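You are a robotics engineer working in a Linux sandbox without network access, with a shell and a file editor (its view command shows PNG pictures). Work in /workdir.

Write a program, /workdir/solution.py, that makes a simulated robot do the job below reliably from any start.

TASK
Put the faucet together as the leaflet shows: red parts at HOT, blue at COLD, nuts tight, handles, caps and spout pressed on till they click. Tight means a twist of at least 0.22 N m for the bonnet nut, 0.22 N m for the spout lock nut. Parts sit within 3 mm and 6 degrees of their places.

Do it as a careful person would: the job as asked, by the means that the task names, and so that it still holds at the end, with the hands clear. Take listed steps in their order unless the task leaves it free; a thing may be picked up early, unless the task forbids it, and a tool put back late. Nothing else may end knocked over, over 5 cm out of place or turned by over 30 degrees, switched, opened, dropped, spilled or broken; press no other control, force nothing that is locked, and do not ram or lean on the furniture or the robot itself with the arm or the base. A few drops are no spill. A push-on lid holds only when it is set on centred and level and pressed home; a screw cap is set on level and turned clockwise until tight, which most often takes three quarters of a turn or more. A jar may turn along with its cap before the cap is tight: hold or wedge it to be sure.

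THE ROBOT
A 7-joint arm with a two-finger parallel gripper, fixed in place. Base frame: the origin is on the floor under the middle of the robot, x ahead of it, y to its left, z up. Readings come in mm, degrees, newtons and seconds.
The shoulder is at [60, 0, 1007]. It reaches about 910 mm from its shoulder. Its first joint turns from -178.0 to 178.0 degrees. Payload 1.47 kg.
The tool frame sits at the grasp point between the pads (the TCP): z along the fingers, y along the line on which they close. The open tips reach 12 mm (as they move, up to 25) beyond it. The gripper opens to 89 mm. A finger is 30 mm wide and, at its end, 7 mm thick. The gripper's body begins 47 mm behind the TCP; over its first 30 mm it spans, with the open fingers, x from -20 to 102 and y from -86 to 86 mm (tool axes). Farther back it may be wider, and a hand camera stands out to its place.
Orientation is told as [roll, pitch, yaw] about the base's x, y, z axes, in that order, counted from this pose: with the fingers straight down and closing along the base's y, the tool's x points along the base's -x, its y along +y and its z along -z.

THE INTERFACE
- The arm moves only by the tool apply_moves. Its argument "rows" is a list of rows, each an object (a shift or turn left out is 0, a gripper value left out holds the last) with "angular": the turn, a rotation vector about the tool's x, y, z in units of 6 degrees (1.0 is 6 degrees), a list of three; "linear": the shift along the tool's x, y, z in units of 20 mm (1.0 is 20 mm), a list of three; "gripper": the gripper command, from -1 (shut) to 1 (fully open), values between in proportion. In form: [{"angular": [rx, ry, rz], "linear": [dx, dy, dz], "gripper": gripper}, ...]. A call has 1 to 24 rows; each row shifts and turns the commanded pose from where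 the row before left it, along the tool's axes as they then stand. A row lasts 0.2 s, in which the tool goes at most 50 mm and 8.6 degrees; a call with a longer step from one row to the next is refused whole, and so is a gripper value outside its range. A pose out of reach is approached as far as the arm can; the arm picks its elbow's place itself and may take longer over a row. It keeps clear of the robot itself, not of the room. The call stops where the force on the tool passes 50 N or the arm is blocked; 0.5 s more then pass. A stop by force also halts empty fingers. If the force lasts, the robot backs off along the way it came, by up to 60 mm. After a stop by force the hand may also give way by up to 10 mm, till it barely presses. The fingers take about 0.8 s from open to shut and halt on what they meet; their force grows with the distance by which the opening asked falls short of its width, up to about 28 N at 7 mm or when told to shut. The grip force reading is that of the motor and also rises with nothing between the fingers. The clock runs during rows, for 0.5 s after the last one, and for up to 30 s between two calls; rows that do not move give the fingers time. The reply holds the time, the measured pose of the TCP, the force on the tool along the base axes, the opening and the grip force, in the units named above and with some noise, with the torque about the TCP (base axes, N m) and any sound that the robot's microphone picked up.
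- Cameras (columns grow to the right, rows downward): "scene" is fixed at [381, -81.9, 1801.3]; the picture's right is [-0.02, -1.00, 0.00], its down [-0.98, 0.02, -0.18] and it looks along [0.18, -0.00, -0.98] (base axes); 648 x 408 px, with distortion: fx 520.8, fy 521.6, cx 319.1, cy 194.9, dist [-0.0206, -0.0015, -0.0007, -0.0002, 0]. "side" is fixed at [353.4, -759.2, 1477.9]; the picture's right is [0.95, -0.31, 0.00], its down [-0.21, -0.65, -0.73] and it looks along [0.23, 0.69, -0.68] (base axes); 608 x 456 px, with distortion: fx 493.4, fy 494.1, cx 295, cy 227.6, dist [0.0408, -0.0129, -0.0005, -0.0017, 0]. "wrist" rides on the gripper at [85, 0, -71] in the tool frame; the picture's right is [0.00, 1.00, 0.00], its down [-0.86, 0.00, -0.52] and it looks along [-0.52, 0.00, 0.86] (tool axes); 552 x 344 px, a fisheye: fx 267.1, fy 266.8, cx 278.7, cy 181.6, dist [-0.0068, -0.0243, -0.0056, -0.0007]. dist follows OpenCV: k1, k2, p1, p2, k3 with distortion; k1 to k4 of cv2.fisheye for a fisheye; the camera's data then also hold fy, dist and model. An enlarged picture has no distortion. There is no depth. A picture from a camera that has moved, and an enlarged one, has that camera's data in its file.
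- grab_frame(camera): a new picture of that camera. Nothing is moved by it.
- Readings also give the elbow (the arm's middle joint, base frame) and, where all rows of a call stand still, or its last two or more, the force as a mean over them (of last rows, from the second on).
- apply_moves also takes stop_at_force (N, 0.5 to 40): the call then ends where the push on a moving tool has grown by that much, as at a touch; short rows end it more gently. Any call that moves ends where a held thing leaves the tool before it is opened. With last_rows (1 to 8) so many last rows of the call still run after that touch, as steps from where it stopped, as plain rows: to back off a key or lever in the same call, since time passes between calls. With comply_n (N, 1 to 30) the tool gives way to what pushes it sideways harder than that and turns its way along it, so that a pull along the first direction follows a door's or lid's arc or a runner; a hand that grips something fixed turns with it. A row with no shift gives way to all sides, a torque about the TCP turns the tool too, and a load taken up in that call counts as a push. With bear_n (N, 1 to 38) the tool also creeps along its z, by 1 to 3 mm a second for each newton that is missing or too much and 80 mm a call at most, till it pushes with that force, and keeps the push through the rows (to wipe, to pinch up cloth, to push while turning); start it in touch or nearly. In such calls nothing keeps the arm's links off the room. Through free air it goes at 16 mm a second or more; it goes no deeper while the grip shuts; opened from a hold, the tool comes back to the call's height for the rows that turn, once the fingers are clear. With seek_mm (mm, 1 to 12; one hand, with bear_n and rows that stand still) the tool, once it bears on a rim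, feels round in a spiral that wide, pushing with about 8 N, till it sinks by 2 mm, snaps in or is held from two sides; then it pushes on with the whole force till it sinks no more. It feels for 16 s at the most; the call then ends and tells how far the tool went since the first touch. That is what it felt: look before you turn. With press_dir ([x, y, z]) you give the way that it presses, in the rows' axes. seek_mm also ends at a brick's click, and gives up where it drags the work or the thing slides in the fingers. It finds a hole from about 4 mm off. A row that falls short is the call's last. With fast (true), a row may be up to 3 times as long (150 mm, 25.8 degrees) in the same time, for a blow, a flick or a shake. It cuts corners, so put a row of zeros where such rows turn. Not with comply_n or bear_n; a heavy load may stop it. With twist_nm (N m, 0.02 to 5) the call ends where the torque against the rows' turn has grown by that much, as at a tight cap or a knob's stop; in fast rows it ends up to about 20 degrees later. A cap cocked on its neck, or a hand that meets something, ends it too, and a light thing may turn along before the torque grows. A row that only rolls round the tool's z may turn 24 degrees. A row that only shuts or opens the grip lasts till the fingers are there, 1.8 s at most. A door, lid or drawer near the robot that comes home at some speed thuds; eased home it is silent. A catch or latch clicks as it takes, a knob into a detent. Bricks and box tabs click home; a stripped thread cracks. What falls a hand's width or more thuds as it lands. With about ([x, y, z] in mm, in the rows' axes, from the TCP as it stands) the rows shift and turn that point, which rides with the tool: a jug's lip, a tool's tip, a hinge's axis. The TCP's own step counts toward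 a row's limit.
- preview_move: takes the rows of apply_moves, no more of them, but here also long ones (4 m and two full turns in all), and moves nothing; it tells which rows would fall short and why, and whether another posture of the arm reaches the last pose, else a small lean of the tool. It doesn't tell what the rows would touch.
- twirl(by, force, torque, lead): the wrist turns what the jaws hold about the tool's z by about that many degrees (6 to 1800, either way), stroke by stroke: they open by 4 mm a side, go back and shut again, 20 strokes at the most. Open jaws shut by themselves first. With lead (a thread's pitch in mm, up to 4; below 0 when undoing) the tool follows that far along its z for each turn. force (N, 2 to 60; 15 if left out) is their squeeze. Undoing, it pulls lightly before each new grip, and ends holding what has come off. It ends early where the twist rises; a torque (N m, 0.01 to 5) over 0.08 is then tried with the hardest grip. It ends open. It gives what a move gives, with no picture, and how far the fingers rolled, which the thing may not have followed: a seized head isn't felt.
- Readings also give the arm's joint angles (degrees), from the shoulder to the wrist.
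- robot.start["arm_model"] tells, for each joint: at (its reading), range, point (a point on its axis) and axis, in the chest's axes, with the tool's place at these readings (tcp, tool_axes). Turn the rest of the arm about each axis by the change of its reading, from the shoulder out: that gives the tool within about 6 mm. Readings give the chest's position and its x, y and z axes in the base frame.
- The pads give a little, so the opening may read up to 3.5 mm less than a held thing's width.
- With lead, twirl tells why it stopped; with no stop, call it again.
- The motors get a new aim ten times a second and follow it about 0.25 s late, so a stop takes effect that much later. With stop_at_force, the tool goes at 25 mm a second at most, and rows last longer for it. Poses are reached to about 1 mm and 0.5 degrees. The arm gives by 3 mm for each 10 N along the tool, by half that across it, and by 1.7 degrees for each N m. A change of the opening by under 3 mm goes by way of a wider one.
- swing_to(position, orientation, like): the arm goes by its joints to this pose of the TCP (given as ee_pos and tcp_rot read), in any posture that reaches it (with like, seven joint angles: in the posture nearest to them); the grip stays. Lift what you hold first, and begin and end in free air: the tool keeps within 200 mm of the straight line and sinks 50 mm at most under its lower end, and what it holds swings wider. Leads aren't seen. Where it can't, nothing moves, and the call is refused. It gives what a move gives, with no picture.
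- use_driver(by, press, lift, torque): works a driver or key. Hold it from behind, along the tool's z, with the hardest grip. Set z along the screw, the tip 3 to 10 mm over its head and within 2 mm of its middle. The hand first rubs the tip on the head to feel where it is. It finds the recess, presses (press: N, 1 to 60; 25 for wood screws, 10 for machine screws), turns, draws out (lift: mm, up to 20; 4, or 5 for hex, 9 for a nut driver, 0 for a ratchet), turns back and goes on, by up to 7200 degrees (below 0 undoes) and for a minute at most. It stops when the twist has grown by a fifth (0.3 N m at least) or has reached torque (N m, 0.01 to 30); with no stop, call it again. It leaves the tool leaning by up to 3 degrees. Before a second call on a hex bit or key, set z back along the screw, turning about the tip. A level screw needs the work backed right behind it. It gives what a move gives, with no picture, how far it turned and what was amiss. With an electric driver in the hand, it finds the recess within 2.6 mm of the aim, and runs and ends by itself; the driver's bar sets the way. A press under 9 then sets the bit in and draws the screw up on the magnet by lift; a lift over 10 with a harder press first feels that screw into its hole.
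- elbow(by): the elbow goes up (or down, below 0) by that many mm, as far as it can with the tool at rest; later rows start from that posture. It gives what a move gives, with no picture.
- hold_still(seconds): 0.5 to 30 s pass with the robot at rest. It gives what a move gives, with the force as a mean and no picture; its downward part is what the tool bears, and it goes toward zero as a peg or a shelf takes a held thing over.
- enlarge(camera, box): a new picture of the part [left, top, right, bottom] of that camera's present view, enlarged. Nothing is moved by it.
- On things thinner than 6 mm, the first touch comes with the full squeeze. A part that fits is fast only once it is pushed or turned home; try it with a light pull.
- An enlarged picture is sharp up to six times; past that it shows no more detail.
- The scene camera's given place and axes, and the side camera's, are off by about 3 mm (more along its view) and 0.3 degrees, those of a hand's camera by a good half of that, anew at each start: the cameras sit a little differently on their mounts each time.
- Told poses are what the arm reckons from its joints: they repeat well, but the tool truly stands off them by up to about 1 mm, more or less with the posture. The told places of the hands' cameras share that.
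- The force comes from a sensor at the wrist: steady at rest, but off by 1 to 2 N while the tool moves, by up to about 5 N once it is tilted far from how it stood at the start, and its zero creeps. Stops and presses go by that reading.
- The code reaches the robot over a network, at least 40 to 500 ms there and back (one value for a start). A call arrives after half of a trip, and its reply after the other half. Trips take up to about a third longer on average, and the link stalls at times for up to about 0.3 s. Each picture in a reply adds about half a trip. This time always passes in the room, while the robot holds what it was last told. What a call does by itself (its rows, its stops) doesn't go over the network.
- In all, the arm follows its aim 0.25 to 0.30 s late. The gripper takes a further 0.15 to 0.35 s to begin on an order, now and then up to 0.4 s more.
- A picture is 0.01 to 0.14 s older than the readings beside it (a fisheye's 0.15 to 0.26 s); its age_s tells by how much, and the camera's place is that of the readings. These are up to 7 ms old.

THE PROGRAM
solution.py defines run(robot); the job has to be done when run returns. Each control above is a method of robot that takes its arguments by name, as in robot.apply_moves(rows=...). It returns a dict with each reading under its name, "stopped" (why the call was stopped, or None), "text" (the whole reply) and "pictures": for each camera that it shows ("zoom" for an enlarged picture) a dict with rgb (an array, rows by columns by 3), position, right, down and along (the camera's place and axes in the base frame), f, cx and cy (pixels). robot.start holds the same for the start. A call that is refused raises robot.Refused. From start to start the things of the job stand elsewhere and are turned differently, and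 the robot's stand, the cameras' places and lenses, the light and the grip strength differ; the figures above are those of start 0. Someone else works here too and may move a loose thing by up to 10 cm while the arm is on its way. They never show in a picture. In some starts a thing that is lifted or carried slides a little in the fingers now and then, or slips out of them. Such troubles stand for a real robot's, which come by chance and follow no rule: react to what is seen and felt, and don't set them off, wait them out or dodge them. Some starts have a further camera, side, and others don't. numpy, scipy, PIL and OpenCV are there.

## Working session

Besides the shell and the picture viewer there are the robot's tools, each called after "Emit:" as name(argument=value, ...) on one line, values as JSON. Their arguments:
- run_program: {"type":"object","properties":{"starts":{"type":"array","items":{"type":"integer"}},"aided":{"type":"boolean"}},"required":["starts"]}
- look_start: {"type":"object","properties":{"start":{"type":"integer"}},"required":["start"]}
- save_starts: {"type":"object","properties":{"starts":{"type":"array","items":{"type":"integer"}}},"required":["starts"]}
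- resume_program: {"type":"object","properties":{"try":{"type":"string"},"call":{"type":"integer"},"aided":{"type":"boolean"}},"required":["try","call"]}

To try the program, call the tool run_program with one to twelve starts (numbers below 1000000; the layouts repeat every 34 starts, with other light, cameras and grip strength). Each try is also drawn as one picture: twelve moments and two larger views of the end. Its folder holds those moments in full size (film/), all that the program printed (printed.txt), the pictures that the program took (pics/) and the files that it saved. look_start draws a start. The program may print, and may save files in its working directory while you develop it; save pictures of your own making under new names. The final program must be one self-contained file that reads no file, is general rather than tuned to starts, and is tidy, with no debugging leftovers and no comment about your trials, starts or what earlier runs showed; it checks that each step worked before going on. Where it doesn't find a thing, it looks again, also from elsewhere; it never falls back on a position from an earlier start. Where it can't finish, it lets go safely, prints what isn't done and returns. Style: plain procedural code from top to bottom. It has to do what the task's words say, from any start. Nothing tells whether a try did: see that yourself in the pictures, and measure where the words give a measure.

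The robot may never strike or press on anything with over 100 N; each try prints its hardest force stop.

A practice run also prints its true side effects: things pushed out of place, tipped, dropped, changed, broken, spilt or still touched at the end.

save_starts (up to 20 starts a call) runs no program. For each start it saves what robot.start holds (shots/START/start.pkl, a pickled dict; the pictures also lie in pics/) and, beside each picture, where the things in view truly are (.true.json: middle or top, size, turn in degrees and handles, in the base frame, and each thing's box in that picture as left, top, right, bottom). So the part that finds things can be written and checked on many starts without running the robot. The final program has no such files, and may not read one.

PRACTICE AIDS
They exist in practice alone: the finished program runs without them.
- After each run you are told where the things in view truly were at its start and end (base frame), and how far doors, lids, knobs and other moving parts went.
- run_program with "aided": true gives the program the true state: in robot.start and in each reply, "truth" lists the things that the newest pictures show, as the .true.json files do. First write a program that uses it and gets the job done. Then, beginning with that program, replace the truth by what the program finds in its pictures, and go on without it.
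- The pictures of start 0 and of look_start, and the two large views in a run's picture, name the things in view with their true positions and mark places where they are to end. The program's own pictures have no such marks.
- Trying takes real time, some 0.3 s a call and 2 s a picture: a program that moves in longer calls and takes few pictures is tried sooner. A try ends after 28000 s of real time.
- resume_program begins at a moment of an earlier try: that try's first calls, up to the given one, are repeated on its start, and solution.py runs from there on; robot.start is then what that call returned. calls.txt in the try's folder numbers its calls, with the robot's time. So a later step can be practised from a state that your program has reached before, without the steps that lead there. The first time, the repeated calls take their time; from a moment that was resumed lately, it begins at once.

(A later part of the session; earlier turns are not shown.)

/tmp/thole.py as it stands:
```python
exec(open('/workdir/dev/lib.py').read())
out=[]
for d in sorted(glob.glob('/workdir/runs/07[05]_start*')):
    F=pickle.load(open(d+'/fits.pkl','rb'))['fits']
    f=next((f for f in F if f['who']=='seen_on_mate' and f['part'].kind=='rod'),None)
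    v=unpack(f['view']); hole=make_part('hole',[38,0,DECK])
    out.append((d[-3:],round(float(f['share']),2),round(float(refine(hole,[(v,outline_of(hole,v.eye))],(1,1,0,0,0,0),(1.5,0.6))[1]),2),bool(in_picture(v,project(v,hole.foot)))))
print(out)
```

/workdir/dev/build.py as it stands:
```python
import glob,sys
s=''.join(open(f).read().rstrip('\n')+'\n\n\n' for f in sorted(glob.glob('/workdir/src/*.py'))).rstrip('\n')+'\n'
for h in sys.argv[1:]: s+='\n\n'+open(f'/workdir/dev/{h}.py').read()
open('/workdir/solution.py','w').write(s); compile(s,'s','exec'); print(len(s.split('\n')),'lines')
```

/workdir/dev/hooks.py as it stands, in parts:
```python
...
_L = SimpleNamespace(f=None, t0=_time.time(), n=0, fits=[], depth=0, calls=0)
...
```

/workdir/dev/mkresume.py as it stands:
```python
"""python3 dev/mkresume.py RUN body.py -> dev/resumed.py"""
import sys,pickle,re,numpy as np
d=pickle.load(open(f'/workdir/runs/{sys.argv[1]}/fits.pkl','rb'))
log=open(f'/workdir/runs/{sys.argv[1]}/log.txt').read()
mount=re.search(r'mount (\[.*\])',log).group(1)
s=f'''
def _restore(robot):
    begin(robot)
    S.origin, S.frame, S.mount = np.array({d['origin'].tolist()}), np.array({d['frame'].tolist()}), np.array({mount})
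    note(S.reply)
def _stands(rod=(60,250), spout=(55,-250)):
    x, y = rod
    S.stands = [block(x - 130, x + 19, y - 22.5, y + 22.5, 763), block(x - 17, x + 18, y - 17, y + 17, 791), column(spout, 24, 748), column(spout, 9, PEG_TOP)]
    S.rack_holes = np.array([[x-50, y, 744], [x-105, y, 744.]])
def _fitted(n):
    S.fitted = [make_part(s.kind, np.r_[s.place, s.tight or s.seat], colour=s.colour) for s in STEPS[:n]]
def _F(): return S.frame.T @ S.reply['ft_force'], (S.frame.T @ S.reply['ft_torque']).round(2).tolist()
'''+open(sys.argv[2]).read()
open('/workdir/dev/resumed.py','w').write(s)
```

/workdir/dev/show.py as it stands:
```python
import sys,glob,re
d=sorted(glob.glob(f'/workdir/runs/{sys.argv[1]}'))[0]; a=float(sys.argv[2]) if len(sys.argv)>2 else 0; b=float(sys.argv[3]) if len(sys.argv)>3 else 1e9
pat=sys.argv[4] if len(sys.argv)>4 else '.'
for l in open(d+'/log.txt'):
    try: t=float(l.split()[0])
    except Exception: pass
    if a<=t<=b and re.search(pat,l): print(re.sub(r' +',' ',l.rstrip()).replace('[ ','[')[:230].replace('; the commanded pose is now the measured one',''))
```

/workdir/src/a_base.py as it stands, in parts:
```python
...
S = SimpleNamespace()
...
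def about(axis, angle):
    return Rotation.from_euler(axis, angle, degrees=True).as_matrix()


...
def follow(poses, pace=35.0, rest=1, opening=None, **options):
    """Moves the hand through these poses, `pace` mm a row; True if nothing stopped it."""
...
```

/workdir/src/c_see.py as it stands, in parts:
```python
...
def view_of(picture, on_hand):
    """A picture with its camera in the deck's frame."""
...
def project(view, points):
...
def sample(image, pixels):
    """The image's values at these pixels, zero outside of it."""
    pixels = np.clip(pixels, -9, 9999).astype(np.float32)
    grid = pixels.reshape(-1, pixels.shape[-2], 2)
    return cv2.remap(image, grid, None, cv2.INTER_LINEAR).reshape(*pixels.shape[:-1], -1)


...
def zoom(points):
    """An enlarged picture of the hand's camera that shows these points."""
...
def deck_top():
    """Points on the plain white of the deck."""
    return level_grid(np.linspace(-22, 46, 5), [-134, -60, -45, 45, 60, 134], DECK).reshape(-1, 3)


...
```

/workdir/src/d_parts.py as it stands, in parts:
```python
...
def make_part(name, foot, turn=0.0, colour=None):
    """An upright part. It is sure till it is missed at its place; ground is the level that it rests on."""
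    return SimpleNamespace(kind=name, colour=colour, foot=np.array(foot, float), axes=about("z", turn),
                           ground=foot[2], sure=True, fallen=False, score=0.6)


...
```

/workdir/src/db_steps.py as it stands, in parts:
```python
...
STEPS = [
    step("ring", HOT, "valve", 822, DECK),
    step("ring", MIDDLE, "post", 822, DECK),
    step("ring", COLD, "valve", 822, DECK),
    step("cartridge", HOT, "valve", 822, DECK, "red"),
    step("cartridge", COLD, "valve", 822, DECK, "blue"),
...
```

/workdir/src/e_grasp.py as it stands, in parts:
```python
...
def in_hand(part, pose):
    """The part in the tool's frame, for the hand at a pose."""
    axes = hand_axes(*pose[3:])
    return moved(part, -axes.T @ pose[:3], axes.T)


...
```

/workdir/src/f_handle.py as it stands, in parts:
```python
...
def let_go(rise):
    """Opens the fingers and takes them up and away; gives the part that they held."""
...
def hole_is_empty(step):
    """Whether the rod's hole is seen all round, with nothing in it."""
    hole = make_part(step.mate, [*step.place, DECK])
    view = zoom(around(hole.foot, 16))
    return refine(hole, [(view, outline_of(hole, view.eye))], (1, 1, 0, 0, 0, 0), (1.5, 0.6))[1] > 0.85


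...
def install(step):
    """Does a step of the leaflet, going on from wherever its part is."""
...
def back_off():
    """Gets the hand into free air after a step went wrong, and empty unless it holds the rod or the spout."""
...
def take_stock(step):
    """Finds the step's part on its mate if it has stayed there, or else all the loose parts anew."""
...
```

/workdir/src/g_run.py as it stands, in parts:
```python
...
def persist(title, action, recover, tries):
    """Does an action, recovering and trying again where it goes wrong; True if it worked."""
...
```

```bash
cd /workdir; sed -i "s/^    v=unpack/    if f is None: continue\n    v=unpack/" /tmp/thole.py; python3 /tmp/thole.py; awk 'length>124{print FILENAME": "FNR": "length}' src/*.py
```

```text
[('144', 0.83, 0.75, True), ('145', 0.88, 0.81, True), ('147', 0.2, 1.0, True), ('148', 0.78, 0.72, True), ('149', 0.88, 0.72, True), ('150', 0.85, 0.72, True), ('151', 0.95, 0.81, True), ('170', 0.83, 0.72, True), ('171', 0.87, 0.75, True), ('t86', 0.85, 0.72, True), ('t87', 0.88, 0.72, True), ('172', 0.9, 0.72, True), ('173', 0.82, 0.72, True), ('174', 0.88, 0.81, True), ('175', 0.87, 0.67, True), ('176', 0.82, 0.72, True), ('177', 0.85, 0.72, True), ('178', 0.88, 0.78, True), ('179', 0.8, 0.72, True), ('180', 0.87, 0.75, True), ('181', 0.38, 1.0, True), ('182', 0.88, 0.81, True), ('183', 0.85, 0.75, True)]
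```

```bash
cd /workdir; sed -i 's/(1.5, 0.6))\[1\] > 0.85/(1.5, 0.6))[1] > 0.93/' src/f_handle.py; cat > /tmp/body181.py <<'E'
def run(robot):
    import glob, json
    _restore(robot); _stands([60.6,249.6],[55,-250]); _fitted(15); S.off_centre=[0.5]
    S.homes={'rod':np.array([60.6,249.6,744.]),'spout':np.array([55,-250,748.])}
    S.loose=[make_part('spout',[55,-250,748])]
    def load(p):
        j=json.load(open(p[:-4]+'.json')); j['rgb']=cv2.imread(p)[...,::-1]; j['position']=np.array(j['position']); return view_of(j,True)
    ps=sorted(glob.glob('/workdir/runs/075_start181/pics/*zoom.png')); m=S.mount; S.mount=np.zeros(6); v=load(ps[0])
    white=np.median(sample(v.rgb,project(v,deck_top())),axis=0); S.balance=white.mean()/white
    S.backdrop=[load(p) for p in ps[3:8]]; S.mount=m
    S.held=in_hand(make_part('rod',[60.4,249.7,744]),np.array([60.8,249.2,873,15,0])); S.width=15; S.no_load=S.force+[0,0,0.3]
    MODE=1
    if MODE:
        follow([np.array([26.6,-7.7,936.2+8,-9.6,16.6])],10); follow([np.array([26.6,-7.7,882.5,-9.6,16.6])],3,stop_at_force=4)
        print('empty',hole_is_empty(STEPS[15])); let_go(45); S.loose[-1].sure=False; S.loose[-1].foot=np.array([38,0,746.]); S.loose[-1].axes=about('y',5)
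        back_off(); take_stock(STEPS[15])
    for step in STEPS[15:]:
        S.clicked=False
        if not persist(step.title, lambda: install(step), lambda: (back_off(), take_stock(step)), 4): break
    persist("taking the hand clear", leave, back_off, 3)
    print('fitted',len(S.fitted))
    _pickle.dump(dict(fits=_L.fits, origin=S.origin, frame=S.frame), open('fits.pkl', 'wb'))
E
python3 dev/mkresume.py 075_start181 /tmp/body181.py; python3 dev/build.py hooks resumed
```

```text
2187 lines
```

Emit:
resume_program(try="075_start181", call=413)

```text
start 181: the program ran to its end; ended at 1759 s after 351 calls; force stops 0; side effects: none; picture: runs/076_start181/film.png
truly, at the start (base frame, mm): base ring middle [240.0, 261.0, 744.0], turned -39.0 degrees; base ring middle [358.0, 125.0, 744.0], turned -97.0 degrees; base ring middle [634.0, 23.0, 744.0], turned 133.0 degrees; red cartridge middle [332.0, 301.0, 771.0], turned -173.0 degrees; tall trim bell middle [178.0, 319.0, 757.0], turned -151.0 degrees; blue cartridge middle [249.0, 445.0, 771.0], turned 164.0 degrees; tall trim bell middle [486.0, 5.0, 757.0], turned -40.0 degrees; low spout collar middle [472.0, 178.0, 751.0], turned -52.0 degrees; lift rod middle [385.0, 499.0, 805.0], turned -45.0 degrees; bonnet nut middle [342.0, 221.0, 751.0], turned -61.0 degrees; cross handle middle [282.0, 360.0, 753.0], turned -119.0 degrees; red index cap middle [364.0, 329.0, 747.0], turned -10.0 degrees; bonnet nut middle [441.0, 83.0, 751.0], turned 95.0 degrees; cross handle middle [564.0, 70.0, 753.0], turned -48.0 degrees; blue index cap middle [520.0, 122.0, 747.0], turned -95.0 degrees; spout lock nut middle [406.0, 269.0, 746.0], turned -54.0 degrees
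truly, at the end (base frame, mm): base ring middle [448.0, 351.0, 802.0], turned -56.0 degrees; base ring middle [520.0, 279.0, 802.0], turned -89.0 degrees; base ring middle [591.0, 208.0, 802.0], turned 151.0 degrees; red cartridge middle [448.0, 351.0, 829.0], turned -179.0 degrees; tall trim bell middle [449.0, 351.0, 823.0], turned -179.0 degrees; blue cartridge middle [591.0, 207.0, 829.0], turned 118.0 degrees; tall trim bell middle [591.0, 209.0, 823.0], turned -26.0 degrees; low spout collar middle [519.0, 279.0, 817.0], turned -45.0 degrees; lift rod middle [547.0, 307.0, 813.0], turned -50.0 degrees; bonnet nut middle [448.0, 351.0, 823.0], turned -83.0 degrees; cross handle middle [448.0, 351.0, 859.0], turned -135.0 degrees; red index cap middle [448.0, 351.0, 874.0], turned -17.0 degrees; bonnet nut middle [592.0, 208.0, 823.0], turned 86.0 degrees; cross handle middle [592.0, 208.0, 859.0], turned -46.0 degrees; blue index cap middle [592.0, 208.0, 874.0], turned -87.0 degrees; spout lock nut middle [520.0, 279.0, 812.0], turned -71.0 degrees
empty True
spout on the middle post: the arm was stopped on its way
spout on the middle post: the spout is not in the fingers
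spout on the middle post: the arm was stopped on its way
spout on the middle post: the arm was stopped on its way
fitted 16
```

```bash
cd /workdir; python3 dev/show.py 076_start181 0 99999 | grep -v "fitted spout\|settle\|measure_mate" | cut -c1-200 | head -40
```

```text
 1100 fit 1 hole_is_empty hole at [37.8 -0.2 798. ] d [-0.2 -0.2 0. ] rot [0. 0. 0.] share 0.94 n 36
 1119 finds [] missing [('rod', None)] real 869
 1119 finds [('rod', [61, 250, 805], 0, 0.6)] missing [('rod', None)] real 870
 1134 identify 2 rod mid [60.6 249.6 805. ] tilt 0 facing 0 under 744.0 score 0.60 -> None 15s
 1134 finds [('rod', [-37, 97, 804], 88, 0.7), ('rod', [-39, 107, 804], 88, 0.69), ('rod', [43, 0, 807], 5, 0.6), ('rod', [-40, -95, 804], 88, 0.57), ('rod', [-61, 84, 746], 88, 0.56), ('rod', [-36, 1
 1156 identify 3 rod mid [-36.8 96.9 803.6] tilt 88 facing 0 under 798.0 score 0.70 -> None 22s
 1181 identify 4 rod mid [-38.6 107. 803.6] tilt 88 facing 0 under 798.0 score 0.69 -> None 24s
 1206 identify 5 rod mid [43.3 0. 806.8] tilt 5 facing 0 under 745.7 score 0.60 -> rod mid [58.4 -7.5 797.2] tilt 23 facing -173 under 740.0 score 0.67 24s
 1206 survey [('spout', [55, -250, 748], 0.6), ('rod', [82, -5, 741], 0.67)] missing []
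 1206 == STEP rod in its hole real 955 calls 31
 1206 pick rod [82.4 -4.6 741.2] pose [35.1 -9.8 851.9 6.8 21. ] side 0 slack 8 rod mid [58.4 -7.5 797.2] tilt 23 facing -173 under 740.0 score 0.67 depth 21 hold (15, 116, 0) next None
 1219 fit 6 look_closely rod at [82.2 -4.5 741.2] d [-0.2 0.1 0. ] rot [0. -0. 0.2] share 0.83 n 104
 1225 picked open 14.4 grip 20.7 held [4.5 0.5 120.5] j [19.3, 18.2, 10.9, 121.4, 12.9, 22.3, -34.4]
 1230 fit 7 fitted rod at [30.6 44.1 811.6] d [-0.9 -0.3 0.2] rot [-0. -1. -0.] share 0.89 n 84
 1230 fit 8 fitted rod at [29.9 44. 809.8] d [0.2 -0.2 -0. ] rot [-0. 0.4 0. ] share 0.99 n 84
 1230 fit 9 fitted rod at [29.3 43.9 808.4] d [-0.3 -0.2 -0.5] rot [-0. -0.1 0.1] share 1.00 n 84
 1230 fit 10 fitted rod at [35.2 44.8 821.9] d [-0.1 -0.3 0.1] rot [-0. -0. -0.] share 0.87 n 86
 1230 fit 11 fitted rod at [30.5 44.1 811.4] d [0.7 -0.3 0.4] rot [-0. 0.7 -0. ] share 0.89 n 84
 1240 lower 4 gap 0.4 F [-0.2 0.2 0.3] xy [39.1 0.3]
 1240 fit 13 hole_is_empty hole at [38.2 -0.3 798. ] d [0.2 -0.3 0. ] rot [0. 0. 0.] share 0.69 n 36
 1243 fit 14 seen_on_mate rod at [39.2 0.9 752.6] d [0.2 0.9 0.6] rot [0.2 0.1 0. ] share 0.90 n 60
 1243 == STEP spout on the middle post real 985 calls 45
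 1243 pick spout [55. -250. 748.] pose [38.5 -249.6 866.1 -0. 24. ] side 0 slack 14
 1246 fit 15 look_closely spout at [54.5 -250.2 748. ] d [0.5 -0.2 0. ] rot [0. 0. -0.7] share 0.88 n 76
 1252 picked open 20.8 grip 21.7 held [-32.8 0.4 114.3] j [-0.1, 33.9, 9.9, 94.8, 16.0, 33.2, -49.3]
 1267 ease left -0.9 push [0.4 -0. -2.8]
 1273 ~ ['stopped in row 22: the held thing left the tool'] F [0.3 1.8 -0.2] open 0.0 pose [-89.1 -80.1 870.7 0. 24.2]
 1273 !! install Trouble the arm was stopped on its way | pose [-89.1 -80.1 870.7 0. 24.2] open 0.0
 1282 fit 16 seen_on_mate spout at [-0.8 -0.5 838. ] d [-0.8 -0.5 0. ] rot [0. 0. -0.8] share 0.38 n 141
 1288 fit 17 seen_on_mate spout at [-0.1 -0.2 839.8] d [-0.1 -0.2 -0.2] rot [0. 0. -0.3] share 0.27 n 142
 1291 fit 18 seen_on_mate spout at [0.1 0. 832.3] d [0.1 0. 0.3] rot [0. 0. 0.4] share 0.48 n 132
 1322 finds [('spout', [10, -250, 810], 0, 0.6)] missing [('spout', None)] real 1070
 1340 identify 19 spout mid [10.2 -250. 809.6] tilt 0 facing 0 under 748.0 score 0.60 -> None 32s
 1340 finds [('spout', [-75, -112, 754], 92, 0.96), ('spout', [-64, -124, 754], 92, 0.95), ('spout', [-69, -134, 754], 92, 0.94), ('spout', [24, -99, 812], 92, 0.92), ('spout', [50, 71, 812], 92, 0.84
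 1375 identify 20 spout mid [-75.2 -111.8 754. ] tilt 92 facing 0 under 740.0 score 0.96 -> spout mid [-31.1 -112.3 768.8] tilt 107 facing 161 under 740.0 score 0.67 96s
 1375 survey [('spout', [12, -174, 783], 0.67)] missing []
 1375 == STEP spout on the middle post real 1198 calls 91
 1375 pick spout [11.6 -173.6 783.4] pose [-4.1 -177.8 787.6 -63.5 0. ] side -13 slack 28 spout mid [-31.1 -112.3 768.8] tilt 107 facing 161 under 740.0 score 0.67 depth 14 hold (28, 24, 0) next 0
 1414 fit 21 look_closely spout at [10.9 -173.3 783.4] d [-0.7 -0.6 0. ] rot [0. 0. -0.1] share 0.82 n 151
 1423 picked open 38.8 grip 21.3 held [3.5 -15.6 4.4] j [7.2, 37.3, 8.1, 95.3, -7.3, 47.4, 37.0]
```

```bash
cd /workdir; grep -n "0.93" src/f_handle.py; grep -n "tries\|range(6)\|range(8)" src/f_handle.py src/g_run.py | head -30
```

```text
214:    return refine(hole, [(view, outline_of(hole, view.eye))], (1, 1, 0, 0, 0, 0), (1.5, 0.6))[1] > 0.93
src/f_handle.py:253:    """Carries the held part to its seat and puts it on; where it does not go in, tries a little to each side."""
src/f_handle.py:290:    for _ in range(6):
src/f_handle.py:437:    for _ in range(8):
src/g_run.py:3:def persist(title, action, recover, tries):
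src/g_run.py:5:    for tried in range(tries):
```

```bash
cd /workdir; cat src/g_run.py
```

```text
# ---------------------------------------------------------------- the job

def persist(title, action, recover, tries):
    """Does an action, recovering and trying again where it goes wrong; True if it worked."""
    for tried in range(tries):
        try:
            if tried:
                recover()
            action()
            return True
        except (Trouble, S.robot.Refused, ValueError, cv2.error) as trouble:
            print(f"{title}: {trouble}")
    return False


def leave():
    """Lets go of what the hand holds, on something that bears it, and takes the hand clear."""
    if S.held or S.way_out:
        persist("backing off", back_off, None, 1)
    if S.held and S.held.kind in S.homes:
        x, y, z = S.homes[S.held.kind]
        way_back = step(S.held.kind, (x, y), None, PEG_TOP if S.held.kind == "spout" else 791, z)
        if persist("putting it back", lambda: put_on(way_back), back_off, 1):
            let_go(45)
    if S.held and not persist("setting it down", set_down, back_off, 1):
        follow([shifted(S.pose, (TABLE - underside(held_part())) * UP)], 5, stop_at_force=4)
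        let_go(66)
    right_posture()
    travel(home(), WIDE_OPEN)


def run(robot):
    begin(robot)
    if persist("finding the deck", measure_deck, lambda: None, 3) and persist("finding the parts", survey, back_off, 2):
        for step in STEPS:
            S.clicked, S.caution = False, 0
            if not persist(step.title, lambda: install(step), lambda: (back_off(), take_stock(step)), 6):
                break
        persist("taking the hand clear", leave, back_off, 3)
    left = [step.title for step in STEPS[len(S.fitted):]]
    print("Not done: " + "; ".join(left) if left else "The faucet is put together.")
```

```bash
cd /workdir; sed -i '214s/> 0.93/> 0.88/' src/f_handle.py; sed -i 's/take_stock(step)), 6):/take_stock(step)), 8):/' src/g_run.py; python3 dev/build.py; python3 -m py_compile solution.py && wc solution.py; grep -n "open(\|pickle\|imwrite\|truth\|log" solution.py | head; cp -r src /tmp/src_bak_077; cp solution.py /tmp/solution_077.py
```

```text
2074 lines
  2073  13406 103146 solution.py
540:            return np.r_[np.sign(miss) * np.sqrt(np.log1p(miss ** 2)), 2 * (values - start) / spread]
945:    streaks = cv2.morphologyEx(np.log(view.rgb[..., 2] + 20), cv2.MORPH_TOPHAT, np.ones((width, width), np.uint8))
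983:        return np.log(sample(cv2.GaussianBlur(look.rgb, (0, 0), 1.5), pixels[:, None])[:, 0] + 20), in_picture(look, pixels)
1058:        colours, aside = np.log(view.rgb + 20), 4.5 * unit(np.cross(ways, points[:, 0] - view.eye))[:, None]
```

```bash
cd /workdir; python3 dev/show.py 076_start181 1400 2400 '.' 2>/dev/null | cut -c1-170 | grep -v "apply_moves\|grab_frame\|preview" | head -70
```

```text
 1414 fit 21 look_closely spout at [10.9 -173.3 783.4] d [-0.7 -0.6 0. ] rot [0. 0. -0.1] share 0.82 n 151
 1423 picked open 38.8 grip 21.3 held [3.5 -15.6 4.4] j [7.2, 37.3, 8.1, 95.3, -7.3, 47.4, 37.0]
 1425 !! install Trouble the spout is not in the fingers | pose [-11.9 -187. 807.4 -63.3 0.4] open 30.0
 1436 fit 22 seen_on_mate spout at [-0.3 -0.4 834.9] d [-0.3 -0.4 0.9] rot [0. 0. -1.] share 0.42 n 142
 1441 fit 23 seen_on_mate spout at [0.2 -0. 839.6] d [0.2 -0. -0.4] rot [0. 0. -0.4] share 0.30 n 142
 1445 fit 24 seen_on_mate spout at [-0.5 -0.1 830.1] d [-0.5 -0.1 0.1] rot [0. 0. -0.1] share 0.41 n 124
 1476 finds [('spout', [10, -250, 810], 0, 0.6)] missing [('spout', None)] real 1301
 1494 identify 25 spout mid [10.2 -250. 809.6] tilt 0 facing 0 under 748.0 score 0.60 -> None 33s
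 1494 finds [('spout', [-75, -111, 754], 92, 0.96), ('spout', [-65, -120, 754], 92, 0.96), ('spout', [-64, -145, 754], 92, 0.94), ('spout', [22, -100, 812], 92, 0.91), ('
 1528 identify 26 spout mid [-74.9 -111. 754. ] tilt 92 facing 0 under 740.0 score 0.96 -> spout mid [-34.3 -108.7 768.8] tilt 106 facing 142 under 740.0 score 0.57 97s
 1528 survey [('spout', [-13, -181, 779], 0.57)] missing []
 1528 == STEP spout on the middle post real 1432 calls 126
 1528 pick spout [-12.8 -181.1 778.5] pose [-81.6 -127.6 776.5 -37.6 61. ] side -10 slack 12 spout mid [-34.3 -108.7 768.8] tilt 106 facing 142 under 740.0 score 0.57 dep
 1568 swing from [-18.2, -12.3, 24.3, 113.3, 5.2, 78.1, -4.4]
 1570 swung True [23.6, -22.3, 0.7, 122.0, 0.2, 80.2, -7.1]
 1572 fit 27 look_closely spout at [-13.4 -180.5 778.5] d [-0.6 -0.4 0. ] rot [0. 0. -0.2] share 0.85 n 136
 1583 picked open 21.2 grip 21.0 held [42.9 0.4 75.6] j [73.2, 67.0, -53.6, 147.5, 0.4, -65.7, 57.8]
 1590 ~ ['heard: thud', 'stopped in row 4: the held thing left the tool'] F [-0.4 -2.3 -1.4] open 0.0 pose [-85.7 -140.9 846.1 -30.8 61.3]
 1590 !! set_down Trouble the arm was stopped on its way | pose [-85.7 -140.9 846.1 -30.8 61.3] open 0.0
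 1598 swing from [-6.7, -11.5, 14.1, 113.4, 3.0, 77.8, -2.5]
 1599 swung True [23.6, -22.3, 0.7, 121.9, 0.3, 80.4, -6.9]
 1602 fit 28 seen_on_mate spout at [-0.3 -0.5 833.9] d [-0.3 -0.5 -0.1] rot [0. 0. -0.5] share 0.32 n 142
 1608 fit 29 seen_on_mate spout at [-0.1 1.2 835.5] d [-0.1 1.2 -0.5] rot [0. 0. 1.3] share 0.28 n 140
 1611 fit 30 seen_on_mate spout at [-0.6 0.1 830.1] d [-0.6 0.1 0.1] rot [0. 0. 0.] share 0.35 n 124
 1642 finds [('spout', [10, -250, 810], 0, 0.6)] missing [('spout', None)] real 1526
 1660 identify 31 spout mid [10.2 -250. 809.6] tilt 0 facing 0 under 748.0 score 0.60 -> None 36s
 1660 finds [('spout', [-39, -160, 754], 92, 0.95), ('spout', [-71, -128, 754], 92, 0.94), ('spout', [-47, -145, 754], 92, 0.94), ('spout', [20, -101, 812], 92, 0.92), ('
 1696 identify 32 spout mid [-39.4 -159.8 754. ] tilt 92 facing 0 under 740.0 score 0.95 -> spout mid [-12.3 -135.1 758.8] tilt 96 facing 165 under 740.0 score 0.53 107s
 1696 survey [('spout', [35, -195, 761], 0.53)] missing []
 1696 == STEP spout on the middle post real 1669 calls 166
 1696 pick spout [35.3 -194.5 760.8] pose [20.1 -190. 769.4 -15.5 0. ] side -8 slack 6 spout mid [-12.3 -135.1 758.8] tilt 96 facing 165 under 740.0 score 0.53 depth 14 h
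 1733 fit 33 look_closely spout at [34.5 -194.1 760.8] d [0.2 0.5 0. ] rot [0. -0. -0.1] share 0.94 n 117
 1743 picked open 27.2 grip 20.7 held [16.4 -0.1 8.6] j [17.9, 44.0, -4.2, 86.9, 3.9, 49.3, -17.5]
 1748 ~ ['heard: thud', 'stopped in row 7: the held thing left the tool'] F [-0.4 0.5 -1. ] open 0.0 pose [16.2 -192.3 911.7 -17.4 0.9]
 1748 !! set_down Trouble the arm was stopped on its way | pose [16.2 -192.3 911.7 -17.4 0.9] open 0.0
```

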